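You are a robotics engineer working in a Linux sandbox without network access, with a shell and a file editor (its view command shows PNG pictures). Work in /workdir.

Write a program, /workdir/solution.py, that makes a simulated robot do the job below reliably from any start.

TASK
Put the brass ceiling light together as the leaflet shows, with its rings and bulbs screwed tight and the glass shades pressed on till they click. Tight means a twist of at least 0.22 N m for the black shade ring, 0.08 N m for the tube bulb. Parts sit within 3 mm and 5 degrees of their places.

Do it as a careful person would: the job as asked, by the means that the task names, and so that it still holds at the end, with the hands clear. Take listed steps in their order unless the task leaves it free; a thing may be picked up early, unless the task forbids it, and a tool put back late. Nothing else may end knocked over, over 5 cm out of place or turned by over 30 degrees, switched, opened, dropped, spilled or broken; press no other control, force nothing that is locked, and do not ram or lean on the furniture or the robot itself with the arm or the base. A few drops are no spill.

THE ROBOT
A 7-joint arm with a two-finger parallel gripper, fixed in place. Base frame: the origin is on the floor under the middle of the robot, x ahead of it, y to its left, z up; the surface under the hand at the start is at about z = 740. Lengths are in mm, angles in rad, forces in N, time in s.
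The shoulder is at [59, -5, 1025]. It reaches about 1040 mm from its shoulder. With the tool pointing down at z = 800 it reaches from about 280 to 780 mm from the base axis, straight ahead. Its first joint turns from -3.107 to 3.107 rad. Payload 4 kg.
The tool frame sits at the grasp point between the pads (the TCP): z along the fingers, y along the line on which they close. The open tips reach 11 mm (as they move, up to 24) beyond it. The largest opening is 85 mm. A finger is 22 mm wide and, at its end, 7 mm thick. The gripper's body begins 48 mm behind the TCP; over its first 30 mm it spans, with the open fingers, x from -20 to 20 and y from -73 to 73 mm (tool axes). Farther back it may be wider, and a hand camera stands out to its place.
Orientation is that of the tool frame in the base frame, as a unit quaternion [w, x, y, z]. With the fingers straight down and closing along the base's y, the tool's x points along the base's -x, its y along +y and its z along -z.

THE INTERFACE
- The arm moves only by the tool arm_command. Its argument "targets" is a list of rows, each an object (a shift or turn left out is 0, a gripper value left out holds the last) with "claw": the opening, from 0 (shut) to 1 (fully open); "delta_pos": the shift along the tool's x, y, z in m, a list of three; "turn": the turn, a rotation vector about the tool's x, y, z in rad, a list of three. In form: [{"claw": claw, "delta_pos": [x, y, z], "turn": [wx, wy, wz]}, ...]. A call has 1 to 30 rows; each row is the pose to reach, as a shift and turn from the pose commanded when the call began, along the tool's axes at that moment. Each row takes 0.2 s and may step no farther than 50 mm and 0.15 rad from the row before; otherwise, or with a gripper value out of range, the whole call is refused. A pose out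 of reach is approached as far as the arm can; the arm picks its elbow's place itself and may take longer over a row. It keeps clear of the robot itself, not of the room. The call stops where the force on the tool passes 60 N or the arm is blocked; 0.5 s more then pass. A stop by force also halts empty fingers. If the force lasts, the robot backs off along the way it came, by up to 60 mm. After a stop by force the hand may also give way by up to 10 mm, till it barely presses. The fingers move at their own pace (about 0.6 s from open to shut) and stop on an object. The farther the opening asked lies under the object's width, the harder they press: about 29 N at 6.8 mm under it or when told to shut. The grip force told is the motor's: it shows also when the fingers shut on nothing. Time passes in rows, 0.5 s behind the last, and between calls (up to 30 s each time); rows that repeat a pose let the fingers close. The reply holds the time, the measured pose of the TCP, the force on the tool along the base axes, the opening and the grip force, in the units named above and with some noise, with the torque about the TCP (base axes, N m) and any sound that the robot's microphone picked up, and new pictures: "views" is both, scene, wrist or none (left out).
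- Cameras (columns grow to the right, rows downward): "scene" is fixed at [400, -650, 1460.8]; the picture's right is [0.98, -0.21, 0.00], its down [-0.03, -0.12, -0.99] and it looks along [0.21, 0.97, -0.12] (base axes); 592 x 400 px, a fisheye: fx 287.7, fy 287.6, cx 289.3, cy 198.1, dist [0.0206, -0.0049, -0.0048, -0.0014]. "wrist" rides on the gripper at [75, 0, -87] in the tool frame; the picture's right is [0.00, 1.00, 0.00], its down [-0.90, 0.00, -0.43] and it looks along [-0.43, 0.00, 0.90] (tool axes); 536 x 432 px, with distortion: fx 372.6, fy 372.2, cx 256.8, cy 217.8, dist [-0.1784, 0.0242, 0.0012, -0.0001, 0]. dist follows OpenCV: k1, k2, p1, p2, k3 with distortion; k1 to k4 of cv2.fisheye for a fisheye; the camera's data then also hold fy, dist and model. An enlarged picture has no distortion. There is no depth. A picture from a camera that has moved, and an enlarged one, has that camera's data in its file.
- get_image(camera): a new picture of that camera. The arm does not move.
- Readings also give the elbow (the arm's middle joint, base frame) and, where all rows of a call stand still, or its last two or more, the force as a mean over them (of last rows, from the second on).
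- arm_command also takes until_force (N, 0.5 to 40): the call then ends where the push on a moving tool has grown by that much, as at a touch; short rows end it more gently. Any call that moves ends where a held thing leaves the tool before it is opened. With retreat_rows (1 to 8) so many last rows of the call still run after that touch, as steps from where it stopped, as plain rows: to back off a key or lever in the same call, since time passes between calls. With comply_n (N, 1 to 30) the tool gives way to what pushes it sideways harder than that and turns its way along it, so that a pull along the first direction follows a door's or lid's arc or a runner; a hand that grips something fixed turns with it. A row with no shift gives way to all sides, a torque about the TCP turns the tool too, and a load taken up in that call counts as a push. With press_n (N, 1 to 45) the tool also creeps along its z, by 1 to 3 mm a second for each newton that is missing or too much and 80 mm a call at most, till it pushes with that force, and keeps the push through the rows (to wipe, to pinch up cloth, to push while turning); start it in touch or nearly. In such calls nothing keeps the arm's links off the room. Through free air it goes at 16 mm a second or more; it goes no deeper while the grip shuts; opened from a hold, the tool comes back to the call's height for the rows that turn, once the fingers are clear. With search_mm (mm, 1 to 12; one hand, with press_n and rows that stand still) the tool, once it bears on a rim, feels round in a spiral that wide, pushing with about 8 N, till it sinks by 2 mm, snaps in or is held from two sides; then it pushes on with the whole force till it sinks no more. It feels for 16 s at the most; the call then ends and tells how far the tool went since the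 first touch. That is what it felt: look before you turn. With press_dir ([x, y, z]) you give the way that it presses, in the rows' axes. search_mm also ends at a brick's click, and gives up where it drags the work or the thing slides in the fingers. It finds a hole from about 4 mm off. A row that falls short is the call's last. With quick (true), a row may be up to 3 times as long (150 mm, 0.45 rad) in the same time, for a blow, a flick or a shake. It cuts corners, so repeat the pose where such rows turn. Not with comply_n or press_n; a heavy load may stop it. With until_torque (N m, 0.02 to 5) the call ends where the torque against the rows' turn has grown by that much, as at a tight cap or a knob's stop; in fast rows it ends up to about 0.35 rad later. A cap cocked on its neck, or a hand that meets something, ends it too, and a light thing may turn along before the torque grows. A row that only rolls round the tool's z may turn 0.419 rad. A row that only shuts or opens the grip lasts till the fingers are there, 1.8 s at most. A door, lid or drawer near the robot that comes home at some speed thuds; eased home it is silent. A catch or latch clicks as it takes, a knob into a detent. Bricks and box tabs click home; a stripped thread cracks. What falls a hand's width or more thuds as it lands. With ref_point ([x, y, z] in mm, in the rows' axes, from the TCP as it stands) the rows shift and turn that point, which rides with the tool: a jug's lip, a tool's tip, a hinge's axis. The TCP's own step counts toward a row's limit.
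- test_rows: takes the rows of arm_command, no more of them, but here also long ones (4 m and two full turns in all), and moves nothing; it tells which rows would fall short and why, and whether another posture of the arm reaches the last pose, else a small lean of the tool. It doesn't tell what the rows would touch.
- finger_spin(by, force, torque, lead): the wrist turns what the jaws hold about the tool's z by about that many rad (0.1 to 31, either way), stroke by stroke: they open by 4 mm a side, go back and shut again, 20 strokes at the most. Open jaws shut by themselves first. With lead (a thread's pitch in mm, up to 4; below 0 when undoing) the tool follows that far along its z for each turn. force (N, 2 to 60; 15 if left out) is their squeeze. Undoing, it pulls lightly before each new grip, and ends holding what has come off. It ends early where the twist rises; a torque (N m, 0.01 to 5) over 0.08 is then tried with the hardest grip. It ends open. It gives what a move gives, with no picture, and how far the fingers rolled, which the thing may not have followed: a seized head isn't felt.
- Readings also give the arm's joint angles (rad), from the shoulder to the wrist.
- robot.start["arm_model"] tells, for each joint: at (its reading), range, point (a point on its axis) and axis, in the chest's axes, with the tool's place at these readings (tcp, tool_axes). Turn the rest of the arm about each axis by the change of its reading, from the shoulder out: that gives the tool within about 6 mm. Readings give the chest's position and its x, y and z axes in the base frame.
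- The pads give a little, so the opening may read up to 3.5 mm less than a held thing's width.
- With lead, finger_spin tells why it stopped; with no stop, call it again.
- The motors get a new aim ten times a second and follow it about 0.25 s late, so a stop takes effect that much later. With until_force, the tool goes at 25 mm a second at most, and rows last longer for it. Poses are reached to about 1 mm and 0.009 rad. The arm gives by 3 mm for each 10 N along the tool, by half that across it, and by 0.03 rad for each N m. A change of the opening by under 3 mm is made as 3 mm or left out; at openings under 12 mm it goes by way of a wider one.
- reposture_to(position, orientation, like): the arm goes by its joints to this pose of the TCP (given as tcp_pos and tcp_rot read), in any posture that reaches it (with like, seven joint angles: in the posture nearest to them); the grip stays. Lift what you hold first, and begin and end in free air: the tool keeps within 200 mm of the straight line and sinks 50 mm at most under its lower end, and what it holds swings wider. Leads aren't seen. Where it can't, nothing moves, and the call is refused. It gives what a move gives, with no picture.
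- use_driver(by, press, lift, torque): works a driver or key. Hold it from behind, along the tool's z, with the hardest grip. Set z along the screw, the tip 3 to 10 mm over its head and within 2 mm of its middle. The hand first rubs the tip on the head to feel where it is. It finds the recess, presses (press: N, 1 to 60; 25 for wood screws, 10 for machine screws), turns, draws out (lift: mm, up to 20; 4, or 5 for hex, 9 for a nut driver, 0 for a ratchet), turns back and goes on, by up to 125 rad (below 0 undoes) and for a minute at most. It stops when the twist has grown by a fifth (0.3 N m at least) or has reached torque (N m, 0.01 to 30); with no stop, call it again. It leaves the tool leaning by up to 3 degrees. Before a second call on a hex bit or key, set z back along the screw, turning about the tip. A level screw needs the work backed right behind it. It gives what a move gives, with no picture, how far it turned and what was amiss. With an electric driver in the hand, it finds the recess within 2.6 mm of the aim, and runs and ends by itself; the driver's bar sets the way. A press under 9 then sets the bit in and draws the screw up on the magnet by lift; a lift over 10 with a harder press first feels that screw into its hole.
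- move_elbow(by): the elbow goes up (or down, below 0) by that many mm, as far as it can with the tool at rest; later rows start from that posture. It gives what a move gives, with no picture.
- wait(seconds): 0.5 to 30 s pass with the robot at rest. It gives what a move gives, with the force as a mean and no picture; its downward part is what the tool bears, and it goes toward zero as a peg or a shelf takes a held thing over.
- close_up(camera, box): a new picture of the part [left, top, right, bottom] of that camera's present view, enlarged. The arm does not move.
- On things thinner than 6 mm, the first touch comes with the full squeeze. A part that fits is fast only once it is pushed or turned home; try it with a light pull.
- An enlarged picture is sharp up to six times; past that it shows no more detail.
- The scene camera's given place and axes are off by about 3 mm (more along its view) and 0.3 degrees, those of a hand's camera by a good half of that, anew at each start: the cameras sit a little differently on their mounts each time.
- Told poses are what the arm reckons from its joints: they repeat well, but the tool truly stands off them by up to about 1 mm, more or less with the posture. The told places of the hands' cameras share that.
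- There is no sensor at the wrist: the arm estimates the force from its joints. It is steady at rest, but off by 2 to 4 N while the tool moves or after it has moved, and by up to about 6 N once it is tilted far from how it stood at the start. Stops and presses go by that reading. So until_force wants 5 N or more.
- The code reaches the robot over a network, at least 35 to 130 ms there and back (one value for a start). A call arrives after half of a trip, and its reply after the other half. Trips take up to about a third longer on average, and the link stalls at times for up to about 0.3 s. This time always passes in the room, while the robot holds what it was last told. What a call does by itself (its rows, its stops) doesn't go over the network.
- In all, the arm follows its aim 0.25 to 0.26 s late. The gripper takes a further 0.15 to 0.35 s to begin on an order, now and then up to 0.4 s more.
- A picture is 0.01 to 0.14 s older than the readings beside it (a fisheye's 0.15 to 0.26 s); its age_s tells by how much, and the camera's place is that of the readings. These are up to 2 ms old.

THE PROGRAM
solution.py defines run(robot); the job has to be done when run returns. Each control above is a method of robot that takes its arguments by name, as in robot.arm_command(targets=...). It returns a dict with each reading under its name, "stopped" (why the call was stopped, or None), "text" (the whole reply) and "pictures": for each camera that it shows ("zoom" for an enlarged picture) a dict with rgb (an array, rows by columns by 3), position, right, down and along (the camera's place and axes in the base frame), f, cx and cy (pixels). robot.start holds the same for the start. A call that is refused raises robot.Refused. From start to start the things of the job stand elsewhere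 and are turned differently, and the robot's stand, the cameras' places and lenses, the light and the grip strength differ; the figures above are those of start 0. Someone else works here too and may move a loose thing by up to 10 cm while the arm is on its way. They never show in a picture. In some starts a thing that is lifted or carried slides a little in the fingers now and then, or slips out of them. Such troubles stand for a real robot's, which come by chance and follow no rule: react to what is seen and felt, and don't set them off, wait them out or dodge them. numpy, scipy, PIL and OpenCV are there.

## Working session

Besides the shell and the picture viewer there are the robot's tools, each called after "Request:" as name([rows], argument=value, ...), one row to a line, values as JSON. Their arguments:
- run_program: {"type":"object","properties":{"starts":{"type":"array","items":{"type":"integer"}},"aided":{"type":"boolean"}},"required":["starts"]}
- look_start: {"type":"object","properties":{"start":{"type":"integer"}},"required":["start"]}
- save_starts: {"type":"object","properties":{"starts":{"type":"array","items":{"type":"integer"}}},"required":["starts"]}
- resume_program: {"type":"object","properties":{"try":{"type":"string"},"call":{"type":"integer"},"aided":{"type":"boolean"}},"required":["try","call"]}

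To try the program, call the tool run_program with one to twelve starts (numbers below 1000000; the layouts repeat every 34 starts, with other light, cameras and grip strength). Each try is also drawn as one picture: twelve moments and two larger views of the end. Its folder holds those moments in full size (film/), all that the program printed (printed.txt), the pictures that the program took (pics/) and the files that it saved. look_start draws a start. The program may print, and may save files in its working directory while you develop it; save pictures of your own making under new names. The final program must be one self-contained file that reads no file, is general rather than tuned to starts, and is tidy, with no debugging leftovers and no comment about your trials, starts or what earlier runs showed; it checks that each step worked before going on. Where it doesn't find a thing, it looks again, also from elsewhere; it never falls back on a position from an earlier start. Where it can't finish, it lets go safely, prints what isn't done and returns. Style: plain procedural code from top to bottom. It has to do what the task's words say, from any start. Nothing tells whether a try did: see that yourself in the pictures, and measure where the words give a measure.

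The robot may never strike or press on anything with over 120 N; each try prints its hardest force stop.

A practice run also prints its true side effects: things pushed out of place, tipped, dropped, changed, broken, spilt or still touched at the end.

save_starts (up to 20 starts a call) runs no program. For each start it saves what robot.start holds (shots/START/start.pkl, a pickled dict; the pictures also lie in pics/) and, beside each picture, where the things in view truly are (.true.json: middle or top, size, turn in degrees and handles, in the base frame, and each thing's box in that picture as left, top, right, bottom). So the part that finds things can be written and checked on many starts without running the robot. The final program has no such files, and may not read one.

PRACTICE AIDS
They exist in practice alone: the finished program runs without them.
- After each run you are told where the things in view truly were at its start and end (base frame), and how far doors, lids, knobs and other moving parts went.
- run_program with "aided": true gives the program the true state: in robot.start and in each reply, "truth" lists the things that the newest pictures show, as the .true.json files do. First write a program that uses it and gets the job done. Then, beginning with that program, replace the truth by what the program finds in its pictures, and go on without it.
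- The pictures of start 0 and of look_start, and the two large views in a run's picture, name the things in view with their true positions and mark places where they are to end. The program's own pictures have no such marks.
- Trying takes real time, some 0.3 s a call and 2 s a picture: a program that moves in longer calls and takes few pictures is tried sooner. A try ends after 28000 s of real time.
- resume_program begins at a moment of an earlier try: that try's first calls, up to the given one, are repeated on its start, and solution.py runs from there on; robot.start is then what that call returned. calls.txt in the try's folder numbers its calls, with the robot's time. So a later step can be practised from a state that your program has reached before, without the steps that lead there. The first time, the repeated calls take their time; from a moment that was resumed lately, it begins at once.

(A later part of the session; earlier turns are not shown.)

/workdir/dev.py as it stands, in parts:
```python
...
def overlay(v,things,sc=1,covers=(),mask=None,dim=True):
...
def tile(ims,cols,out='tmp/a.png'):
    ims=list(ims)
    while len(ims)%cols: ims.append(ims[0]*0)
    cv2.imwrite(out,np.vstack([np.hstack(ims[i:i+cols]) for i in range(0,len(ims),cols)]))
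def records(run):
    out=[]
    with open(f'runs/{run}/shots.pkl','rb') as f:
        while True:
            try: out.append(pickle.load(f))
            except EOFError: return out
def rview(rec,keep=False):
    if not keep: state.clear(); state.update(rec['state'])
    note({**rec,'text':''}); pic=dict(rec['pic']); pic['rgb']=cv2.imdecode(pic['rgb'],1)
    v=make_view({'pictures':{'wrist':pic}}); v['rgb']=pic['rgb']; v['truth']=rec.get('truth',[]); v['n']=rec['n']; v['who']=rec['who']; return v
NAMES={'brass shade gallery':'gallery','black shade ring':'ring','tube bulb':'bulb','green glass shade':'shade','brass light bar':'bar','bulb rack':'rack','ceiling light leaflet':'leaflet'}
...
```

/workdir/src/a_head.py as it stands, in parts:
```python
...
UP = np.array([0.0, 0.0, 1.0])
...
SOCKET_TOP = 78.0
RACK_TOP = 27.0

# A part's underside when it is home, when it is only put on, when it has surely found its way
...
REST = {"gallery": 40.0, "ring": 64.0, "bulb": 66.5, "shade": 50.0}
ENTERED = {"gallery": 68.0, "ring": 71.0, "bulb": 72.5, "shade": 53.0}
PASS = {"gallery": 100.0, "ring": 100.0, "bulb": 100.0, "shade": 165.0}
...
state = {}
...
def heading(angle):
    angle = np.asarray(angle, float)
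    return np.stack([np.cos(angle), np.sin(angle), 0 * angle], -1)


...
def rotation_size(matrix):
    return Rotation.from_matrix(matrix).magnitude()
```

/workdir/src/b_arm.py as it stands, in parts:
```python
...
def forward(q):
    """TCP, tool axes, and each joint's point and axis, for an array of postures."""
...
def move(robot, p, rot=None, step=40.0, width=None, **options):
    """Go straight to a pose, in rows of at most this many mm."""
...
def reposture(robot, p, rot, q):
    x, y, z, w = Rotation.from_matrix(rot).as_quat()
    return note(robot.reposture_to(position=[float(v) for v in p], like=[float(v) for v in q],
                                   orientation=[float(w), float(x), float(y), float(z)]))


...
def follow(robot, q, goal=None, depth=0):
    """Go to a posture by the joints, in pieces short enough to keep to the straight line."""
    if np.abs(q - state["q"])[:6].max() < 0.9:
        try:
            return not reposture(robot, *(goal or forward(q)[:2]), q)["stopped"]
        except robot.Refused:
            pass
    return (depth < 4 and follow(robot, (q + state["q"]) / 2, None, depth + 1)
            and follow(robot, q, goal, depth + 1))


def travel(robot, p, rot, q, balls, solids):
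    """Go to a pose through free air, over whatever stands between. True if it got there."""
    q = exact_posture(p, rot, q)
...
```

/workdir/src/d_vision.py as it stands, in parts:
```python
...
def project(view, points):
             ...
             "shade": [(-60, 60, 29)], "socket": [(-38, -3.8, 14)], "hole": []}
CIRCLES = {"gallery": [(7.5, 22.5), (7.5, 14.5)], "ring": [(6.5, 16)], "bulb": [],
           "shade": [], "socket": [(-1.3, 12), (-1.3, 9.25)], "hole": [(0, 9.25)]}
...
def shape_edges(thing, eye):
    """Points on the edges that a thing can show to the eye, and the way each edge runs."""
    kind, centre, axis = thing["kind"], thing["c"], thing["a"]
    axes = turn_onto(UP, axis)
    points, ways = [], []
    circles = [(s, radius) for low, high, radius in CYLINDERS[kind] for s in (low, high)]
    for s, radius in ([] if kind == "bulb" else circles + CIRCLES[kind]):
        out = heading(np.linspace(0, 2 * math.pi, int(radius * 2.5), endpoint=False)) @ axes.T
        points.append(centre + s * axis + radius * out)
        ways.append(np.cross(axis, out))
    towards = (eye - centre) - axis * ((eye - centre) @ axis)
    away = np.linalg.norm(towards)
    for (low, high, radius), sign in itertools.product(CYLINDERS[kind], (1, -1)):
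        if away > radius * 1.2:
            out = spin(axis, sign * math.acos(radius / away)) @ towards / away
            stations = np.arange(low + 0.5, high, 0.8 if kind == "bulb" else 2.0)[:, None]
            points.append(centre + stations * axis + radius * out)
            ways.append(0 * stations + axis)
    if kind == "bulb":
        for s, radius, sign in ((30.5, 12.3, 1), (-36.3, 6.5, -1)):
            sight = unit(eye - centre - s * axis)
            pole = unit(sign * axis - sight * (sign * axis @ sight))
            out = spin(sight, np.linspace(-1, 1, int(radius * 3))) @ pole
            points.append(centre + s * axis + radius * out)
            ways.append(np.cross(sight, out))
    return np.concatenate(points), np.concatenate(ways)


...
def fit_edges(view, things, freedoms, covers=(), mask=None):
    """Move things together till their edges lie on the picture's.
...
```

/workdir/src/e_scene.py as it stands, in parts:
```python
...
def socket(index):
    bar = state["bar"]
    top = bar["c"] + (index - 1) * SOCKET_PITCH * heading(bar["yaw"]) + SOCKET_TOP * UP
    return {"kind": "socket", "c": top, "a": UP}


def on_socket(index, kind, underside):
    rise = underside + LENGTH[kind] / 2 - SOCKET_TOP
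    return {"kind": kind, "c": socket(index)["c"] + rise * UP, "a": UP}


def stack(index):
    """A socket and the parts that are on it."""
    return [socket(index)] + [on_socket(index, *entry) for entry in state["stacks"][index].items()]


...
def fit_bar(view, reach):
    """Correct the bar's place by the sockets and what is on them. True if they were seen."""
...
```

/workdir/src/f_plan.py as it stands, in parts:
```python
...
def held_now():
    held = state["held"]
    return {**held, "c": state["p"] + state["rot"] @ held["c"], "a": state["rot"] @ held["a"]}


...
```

```bash
cd /workdir; cat > tmp/p8.py <<'E'
exec(open('dev.py').read())
# error of believed socket and of believed held part at each placing
for s in (0,2,4,5,6,7,8,9,10,15,31,33):
    R=records(f'021_start{s}'); out=[]
    for r in R:
        if not r['who'].endswith('put_on/measure_held'): continue
        v=rview(r); h=held_now() if state['held'] else None
        if not h: continue
        T=[t for t in v['truth'] if NAMES.get(t['name'])==h['kind']]; B=[t for t in v['truth'] if NAMES.get(t['name'])=='bar']
        if not T or not B: continue
        t=min(T,key=lambda t:np.linalg.norm(t['centre']-h['c']))
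        i=min(range(3),key=lambda i:np.linalg.norm((socket(i)['c']-h['c'])[:2]))
        Gs=[np.array(g['centre']) for g in v['truth'] if NAMES.get(g['name']) in('gallery','ring') and g is not t and np.linalg.norm((g['centre']-socket(i)['c'])[:2])<10 and g['centre'][2]<815]
        y=math.radians(B[0]['yaw']); y+=math.pi*(math.cos(y-state['bar']['yaw'])<0)
        true=np.mean(Gs,0) if Gs else np.array(B[0]['centre'])+(i-1)*115*heading(y)
        es=(socket(i)['c']-true)[:2]; eh=(h['c']-t['centre'])[:2]
        out.append(f"{h['kind'][0]}{i} {np.linalg.norm(es):.1f}/{np.linalg.norm(eh):.1f}/{np.linalg.norm(es-eh):.1f}")
    print(s,' '.join(out))
E
python3 tmp/p8.py
```

```text
0 g1 0.5/1.0/1.1 g0 1.1/0.5/1.5 g2 0.2/0.3/0.3 r1 0.9/0.8/0.9 r0 1.9/0.8/2.2 r2 1.3/0.9/1.4 b1 1.3/0.2/1.0 b2 1.6/0.6/2.0 b0 0.2/0.4/0.3 s1 1.2/1.5/2.4 s2 1.1/1.7/2.5
2 g1 1.8/1.7/1.2 g0 1.9/2.0/1.5 g2 1.9/1.2/1.0 r1 2.2/2.4/2.7 r0 2.2/0.9/1.3 r2 2.1/2.5/2.1 b1 1.5/0.5/1.8 b2 2.7/1.1/1.8 b0 2.7/0.3/2.6 s1 2.1/1.5/1.5 s0 2.6/0.8/2.9 s2 0.8/1.1/0.5
4 g1 1.1/0.6/1.3 g2 1.8/0.2/1.7 g0 1.8/0.9/2.6 r1 0.7/0.7/1.2 r0 0.4/0.7/0.5 r2 0.5/0.8/1.1 b1 0.9/0.3/0.8 b2 0.8/1.8/2.6 b0 1.2/0.8/0.4 s1 0.7/0.6/0.3 s0 0.6/0.4/0.9
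5 g1 1.4/0.6/1.6 g2 1.9/1.0/1.1 g0 1.3/0.5/1.1 r1 0.7/1.1/0.4 r2 2.5/2.1/2.6 r2 2.6/0.1/2.6 r2 15.6/0.5/16.1 r2 2.2/0.5/2.7 r0 3.6/3.0/0.7 b1 2.4/1.6/1.7 b2 1.3/1.2/0.8 b0 5.0/3.9/1.8 s1 1.6/2.1/0.5 s0 2.4/2.8/1.0
6 g1 1.6/0.6/1.0 g2 1.6/0.8/1.2 g0 2.4/0.9/2.0 r1 1.4/1.3/1.3 r0 1.8/1.7/1.1 r2 1.5/1.6/1.1 b1 1.5/0.8/0.7 b0 1.7/0.3/2.0 b2 2.1/0.4/1.8 s1 1.0/0.6/0.4
7 g1 2.0/1.1/1.1 g2 2.4/1.4/1.6 g0 2.7/1.5/1.6 r1 1.3/0.8/1.1 r0 1.1/0.7/0.5 r2 2.1/1.0/1.2 b1 2.0/0.7/2.5 b2 1.5/2.0/0.6
8 g1 1.5/1.2/0.5 g2 1.0/0.6/0.5 g0 0.8/1.2/1.9 r1 1.1/1.0/0.1 r0 0.6/1.3/0.9 r2 0.7/0.7/1.2 b1 0.1/1.8/1.7 b0 0.4/2.7/2.4 b2 1.6/0.7/2.3 s1 1.4/2.7/1.5 s2 1.1/3.2/3.8 s0 0.6/3.3/3.2
9 g1 1.7/2.1/0.4 g0 1.6/1.9/0.7 g2 2.0/1.6/0.6 r1 2.0/2.0/1.1 r2 1.6/1.6/0.1 r0 2.1/1.4/0.8 b1 1.2/0.6/1.1 b2 1.9/0.4/1.8
10 g1 0.7/0.5/1.1 g2 0.4/0.6/0.9 g0 1.5/0.2/1.7 r1 1.3/1.3/0.1 r2 1.0/0.1/1.2 r0 1.0/0.7/0.9 b1 0.4/0.7/0.3 b2 0.9/0.3/1.0 b0 0.1/0.2/0.0 s1 0.5/0.3/0.3
15 g1 0.8/1.3/1.3 g2 1.4/0.8/1.3 g0 3.0/1.5/3.5 r1 1.8/1.9/0.4 r2 1.4/1.5/1.1 r0 1.8/0.2/1.8 b1 1.9/0.4/2.1 b2 1.3/0.4/1.0 b0 1.5/0.9/1.9
31 g1 1.7/0.3/1.5 g0 0.9/0.3/1.1 g2 2.1/3.1/5.0 r1 1.2/0.7/1.7 r0 1.9/1.1/0.9 r2 1.2/1.1/1.6 b1 1.6/1.2/1.3 b0 1.8/1.4/0.5
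33 g1 1.3/1.1/0.4 g0 1.6/0.6/1.1 g2 0.7/0.6/0.4 r1 1.8/0.3/1.9 r2 1.0/0.8/1.4 r0 1.0/0.6/0.4 b1 1.7/1.2/2.5 b0 1.1/0.8/0.8
```

```bash
cd /workdir
cat > tmp/p9.py <<'E'
exec(open('dev.py').read())
ims=[]
for s in (15,33,9,0):
    R=[r for r in records(f'021_start{s}') if 'measure_seat' in r['who'] and sum('bulb' in x for x in r['state']['stacks']) and not any('shade' in x for x in r['state']['stacks'])]
    for r in R[-2:] if s!=9 else R[:2]:
        v=rview(r); fit_bar(v,4)
        i=min(range(3),key=lambda i:np.linalg.norm(project(v,socket(i)['c']+20*UP)-(257,118)))
        part=on_socket(i,'bulb',58.5); c=project(v,part['c']).astype(int)
        im=overlay(v,[part],4,covers=stack(i)[:3],dim=False); raw=overlay(v,[],4,dim=False)
        y0=max(c[1]*4-230,0)
        ims.append(np.hstack([x[y0:y0+400,c[0]*4-100:c[0]*4+100] for x in (raw,im)]))
tile(ims,4)
E
python3 tmp/p9.py; grep -h finger_spin -m0 /dev/null; grep -h "screw t=" runs/021_start15/log.txt | cut -c1-600 | tail -8
```

```text
 258 assemble/mount_three/fasten/screw t=884 p=[665.7, 53.6, 859.2] F=[0.2, -1.4, -0.3] w=37.1 {'by': 31, 'force': 15, 'torque': 0.12, 'lead': 2.8} STOP the twist at the wrist rose to the torque asked for ['mean force: [0.17, -1.43, -0.37]', 'fingers rolled: 2.513', 'strokes: 3']
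 290 assemble/mount_three/fasten/screw t=1007 p=[653.1, 168.1, 859.8] F=[1.3, -0.8, -1.7] w=37.6 {'by': 31, 'force': 15, 'torque': 0.12, 'lead': 2.8}  ['mean force: [1.26, -0.8, -1.74]', 'fingers rolled: 15.708', 'strokes: 6']
 291 assemble/mount_three/fasten/screw t=1034 p=[653.1, 167.9, 858.3] F=[1.6, -1.0, -1.3] w=37.6 {'by': 31, 'force': 15, 'torque': 0.12, 'lead': 2.8} STOP the twist at the wrist rose to the torque asked for ['mean force: [1.45, -0.94, -1.35]', 'fingers rolled: 2.496', 'strokes: 3']
 435 assemble/mount_three/fasten/screw t=1400 p=[678.9, -60.5, 860.9] F=[1.4, -0.5, 0.0] w=37.1 {'by': 31, 'force': 15, 'torque': 0.12, 'lead': 2.8}  ['mean force: [1.43, -0.56, -0.05]', 'fingers rolled: 15.708', 'strokes: 6']
 436 assemble/mount_three/fasten/screw t=1427 p=[678.5, -60.6, 859.9] F=[1.9, -3.2, -1.5] w=37.1 {'by': 31, 'force': 15, 'torque': 0.12, 'lead': 2.8} STOP the twist at the wrist rose to the torque asked for ['mean force: [1.93, -3.34, -1.47]', 'fingers rolled: 2.513', 'strokes: 3']
 444 assemble/mount_three/fasten/screw t=1451 p=[678.4, -61.4, 854.6] F=[0.5, -2.9, 0.4] w=36.8 {'by': 31, 'force': 15, 'torque': 0.12, 'lead': 2.8} STOP the twist at the wrist rose to the torque asked for ['mean force: [0.68, -2.82, 0.41]', 'fingers rolled: 0.035', 'strokes: 2']
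 452 assemble/mount_three/fasten/screw t=1479 p=[677.8, -60.1, 854.1] F=[1.4, -1.2, -0.9] w=36.8 {'by': 31, 'force': 15, 'torque': 0.12, 'lead': 2.8} STOP the twist at the wrist rose to the torque asked for ['mean force: [1.4, -1.06, -0.78]', 'fingers rolled: 0.035', 'strokes: 2']
 460 assemble/mount_three/fasten/screw t=1507 p=[678.7, -60.9, 853.6] F=[1.2, -0.9, -1.9] w=37.1 {'by': 31, 'force': 15, 'torque': 0.12, 'lead': 2.8} STOP the twist at the wrist rose to the torque asked for ['mean force: [1.16, -0.83, -1.93]', 'fingers rolled: 0.035', 'strokes: 2']
```

View /workdir/tmp/a.png

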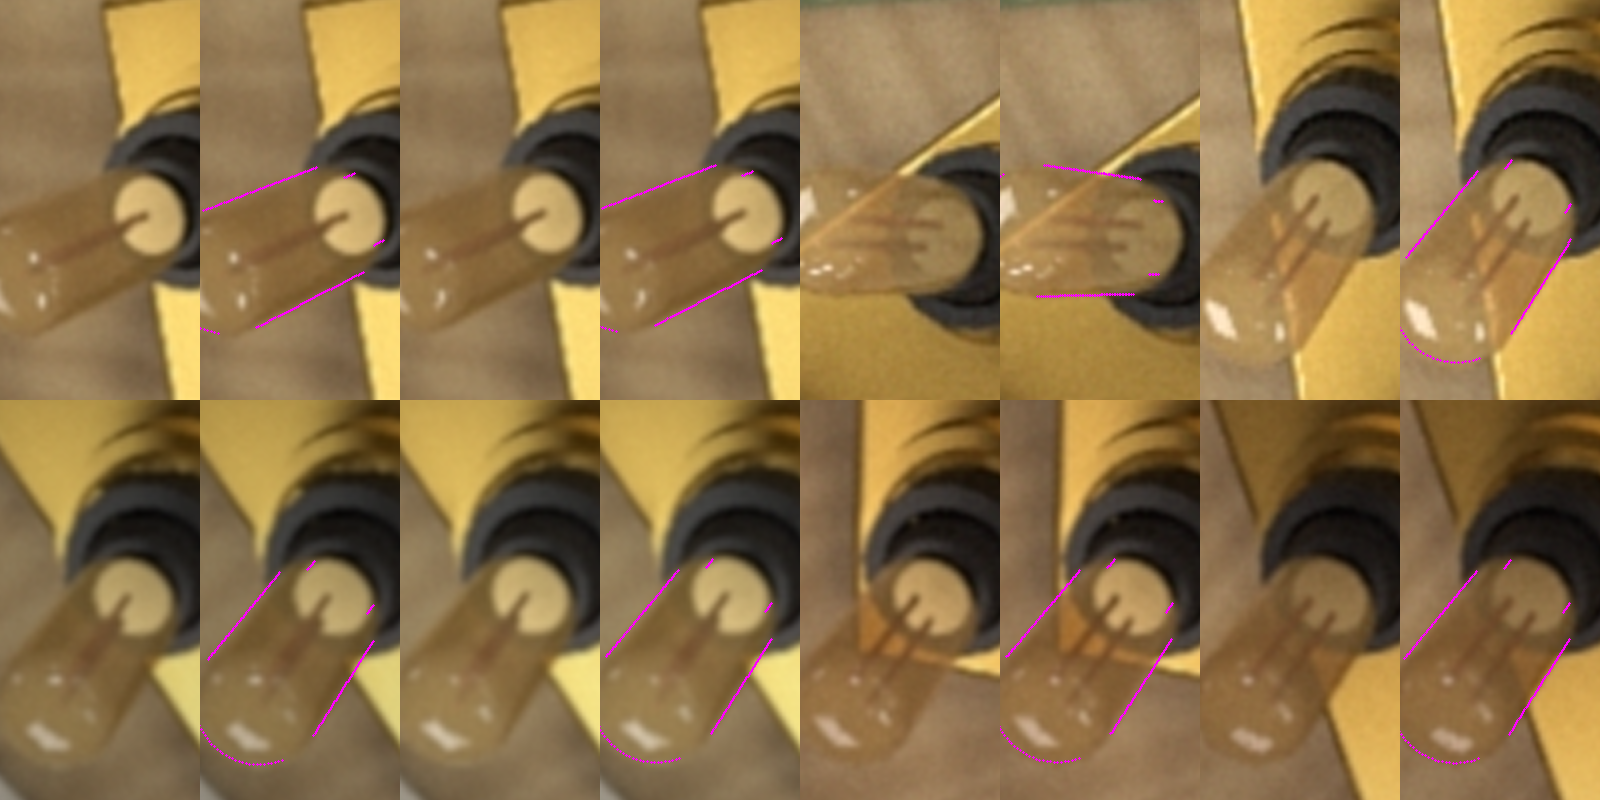

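```bash
cd /workdir; cp -r src tmp/src_c3; cat tmp/s0.py; python3 tmp/s0.py 2>&1 | tail -20
```

```text
exec(open('dev.py').read())
R=[r for r in records('020_start0') if 'survey/inspect' in r['who'] and 85<r['n']<112]
views=[rview(r) for r in R]
for t in merge_parts(sum(map(spot_parts,views),[])): print(t['kind'],t['c'],round(t['score'],2))
ims=[]
for v in views:
    u=project(v,np.array([644,160,774.]))
    if 30<u[0]<506 and 30<u[1]<400:
        print(v['n'],u,[(round(float(m),2),c) for m,c,a in detect([v],'gallery',np.array([644,160,774.]),60,2,0.2)])
        x,y=np.clip(u.astype(int),80,[456,352]); ims.append(cv2.resize(v['rgb'][y-80:y+80,x-80:x+80,::-1],None,fx=2,fy=2,interpolation=cv2.INTER_CUBIC))
tile(ims,len(ims))
print([t for t in truths(views) if t['kind']=='gallery'])
ring [395.2  93.3 745.8] 3.53
ring [421.51 -15.12 745.8 ] 3.48
ring [ 391.4  -206.98  745.8 ] 3.46
gallery [643.25 159.19 773.8 ] 3.45
shade [432.02 220.79 767.8 ] 3.36
bulb [500.79 112.55 751.3 ] 3.32
bulb [719.75 117.75 751.3 ] 3.29
shade [ 378.21 -323.77  767.8 ] 3.26
bulb [783.22 208.84 751.3 ] 3.24
shade [ 772.93 -362.98  767.8 ] 3.17
91 [35.42 36.19] [(1.05, array([650. , 175. , 746.8])), (0.29, array([644. , 136. , 746.8]))]
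95 [409.03 158.96] [(1.09, array([650. , 151. , 746.8])), (0.32, array([644. , 112. , 746.8]))]
97 [157.88 134.1 ] [(1.07, array([647. , 169. , 746.8])), (0.31, array([647. , 127. , 746.8]))]
105 [ 58.12 317.57] [(0.32, array([674. , 202. , 746.8])), (0.29, array([704. , 124. , 746.8]))]
107 [312.98 284.49] [(1.08, array([638. , 154. , 746.8])), (0.34, array([638. , 115. , 746.8]))]
[{'name': 'brass shade gallery', 'centre': [604.0, -98.0, 787.0], 'size': [58.0, 58.0, 15.0], 'yaw': -86.0, 'tilt': 0, 'foot_top_z': [780.0, 795.0], 'kind': 'gallery', 'c': array([604., -98., 787.])}, {'name': 'brass shade gallery', 'centre': [542.0, -193.0, 787.0], 'size': [58.0, 58.0, 15.0], 'yaw': 95.0, 'tilt': 0, 'foot_top_z': [780.0, 795.0], 'kind': 'gallery', 'c': array([ 542., -193.,  787.])}, {'name': 'brass shade gallery', 'centre': [644.0, 160.0, 774.0], 'size': [58.0, 58.0, 15.0], 'yaw': 104.0, 'tilt': 0, 'foot_top_z': [767.0, 782.0], 'kind': 'gallery', 'c': array([644., 160., 774.])}]
```

```bash
cd /workdir; python3 - <<'E'
def sub(f,a,b):
    s=open(f).read(); assert s.count(a)==1,(f,a[:60],s.count(a)); open(f,'w').write(s.replace(a,b))
sub('src/a_head.py','"bulb": 72.5, "shade": 53.0}','"bulb": 72.5, "shade": 54.0}')
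sub('src/a_head.py','''RACK_TOP = 27.0
''','''
# The bulb rack, and how far it may be slid from where it stood.
RACK_HALF = (90.0, 28.0)
RACK_TOP = 27.0
RACK_LEEWAY = 36.0
''')
sub('src/b_arm.py','''    """Go to a posture by the joints, in pieces short enough to keep to the straight line."""
    if np.abs(q - state["q"])[:6].max() < 0.9:
        try:
            return not reposture(robot, *(goal or forward(q)[:2]), q)["stopped"]
        except robot.Refused:
            pass
''','''    """Go to a posture by the joints, in pieces short enough to keep to the straight line.

    A short piece that is refused is driven in rows, which steer the elbow round the robot's mast.
    """
    p, rot = goal or forward(q)[:2]
    if np.abs(q - state["q"])[:6].max() < 0.9:
        try:
            return not reposture(robot, p, rot, q)["stopped"]
        except robot.Refused:
            if np.linalg.norm(p - state["p"]) < 130 and rotation_size(state["rot"].T @ rot) < 0.4:
                return not move(robot, p, rot, step=20)["stopped"] and np.linalg.norm(p - state["p"]) < 5
''')
sub('src/d_vision.py','''"ring": [(6.5, 16)], "bulb": [],''','''"ring": [(6.5, 16)], "bulb": [(-23, 8.2)],''')
sub('src/d_vision.py','''    for s, radius in ([] if kind == "bulb" else circles + CIRCLES[kind]):
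        out = heading(np.linspace(0, 2 * math.pi, int(radius * 2.5), endpoint=False)) @ axes.T''','''    for s, radius in CIRCLES[kind] + ([] if kind == "bulb" else circles):
        out = heading(np.linspace(0, 2 * math.pi, max(int(radius * 2.5), 30), endpoint=False)) @ axes.T''')
E
cat > tmp/p10.py <<'E'
exec(open('dev.py').read())
data=[]
for s in (0,2,4,5,6,7,8,9,10,15,31,33):
    for r in records(f'021_start{s}'):
        if 'measure_seat' in r['who'] and sum('bulb' in x for x in r['state']['stacks']) and not any('shade' in x for x in r['state']['stacks']): data.append((s,r))
for st,rad in ((None,0),(-23,8.2),(-21,8.6),(-19,8.8),(-17,9)):
  CIRCLES['bulb']=[(st,rad)] if st else []
  out=[]
  for s,r in data:
    v=rview(r); state['stacks']=[dict(x) for x in state['stacks']]; state['bar']=dict(state['bar'])
    i=min([i for i in range(3) if 'bulb' in state['stacks'][i]],key=lambda i:np.linalg.norm(project(v,socket(i)['c']+20*UP)-(257,118)))
    del state['stacks'][i]['bulb']; fit_bar(v,4)
    part=on_socket(i,'bulb',62.5)
    [seen],strength=fit_edges(v,[part],[(UP,None,16)],stack(i))
    out.append((62.5+seen['c'][2]-part['c'][2],strength))
  out=np.array(out); print(st,rad,out[:,1].mean().round(3),out[:,0].round(0).astype(int).tolist())
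E
python3 tmp/p10.py
```

```text
None 0 0.589 [60, 59, 59, 59, 58, 60, 60, 61, 59, 59, 60, 60, 59, 61, 59, 59, 59, 59, 60, 60, 54, 54, 60, 60, 60, 58, 60, 59, 60, 54, 54, 54, 54, 61, 59, 54, 55, 59, 55, 54, 53, 55]
-23 8.2 0.587 [61, 59, 59, 59, 58, 60, 60, 61, 60, 60, 60, 61, 60, 62, 60, 59, 60, 60, 61, 60, 60, 60, 60, 59, 60, 58, 61, 59, 60, 60, 60, 59, 60, 61, 60, 60, 60, 60, 60, 60, 54, 60]
-21 8.6 0.596 [60, 60, 59, 59, 58, 60, 60, 60, 60, 59, 60, 60, 59, 61, 59, 59, 59, 59, 60, 60, 59, 59, 60, 59, 60, 58, 60, 59, 60, 60, 59, 59, 59, 61, 59, 60, 60, 60, 60, 59, 54, 59]
-19 8.8 0.597 [60, 59, 59, 59, 58, 60, 59, 60, 59, 59, 60, 60, 59, 60, 59, 59, 59, 59, 60, 59, 55, 54, 59, 59, 60, 57, 60, 59, 59, 59, 59, 59, 58, 60, 59, 60, 55, 59, 55, 59, 53, 55]
-17 9 0.596 [55, 55, 59, 53, 58, 59, 59, 60, 55, 55, 59, 59, 54, 56, 59, 54, 59, 54, 59, 58, 54, 54, 54, 59, 59, 52, 60, 54, 59, 55, 55, 55, 54, 60, 58, 54, 55, 54, 55, 54, 54, 55]
```

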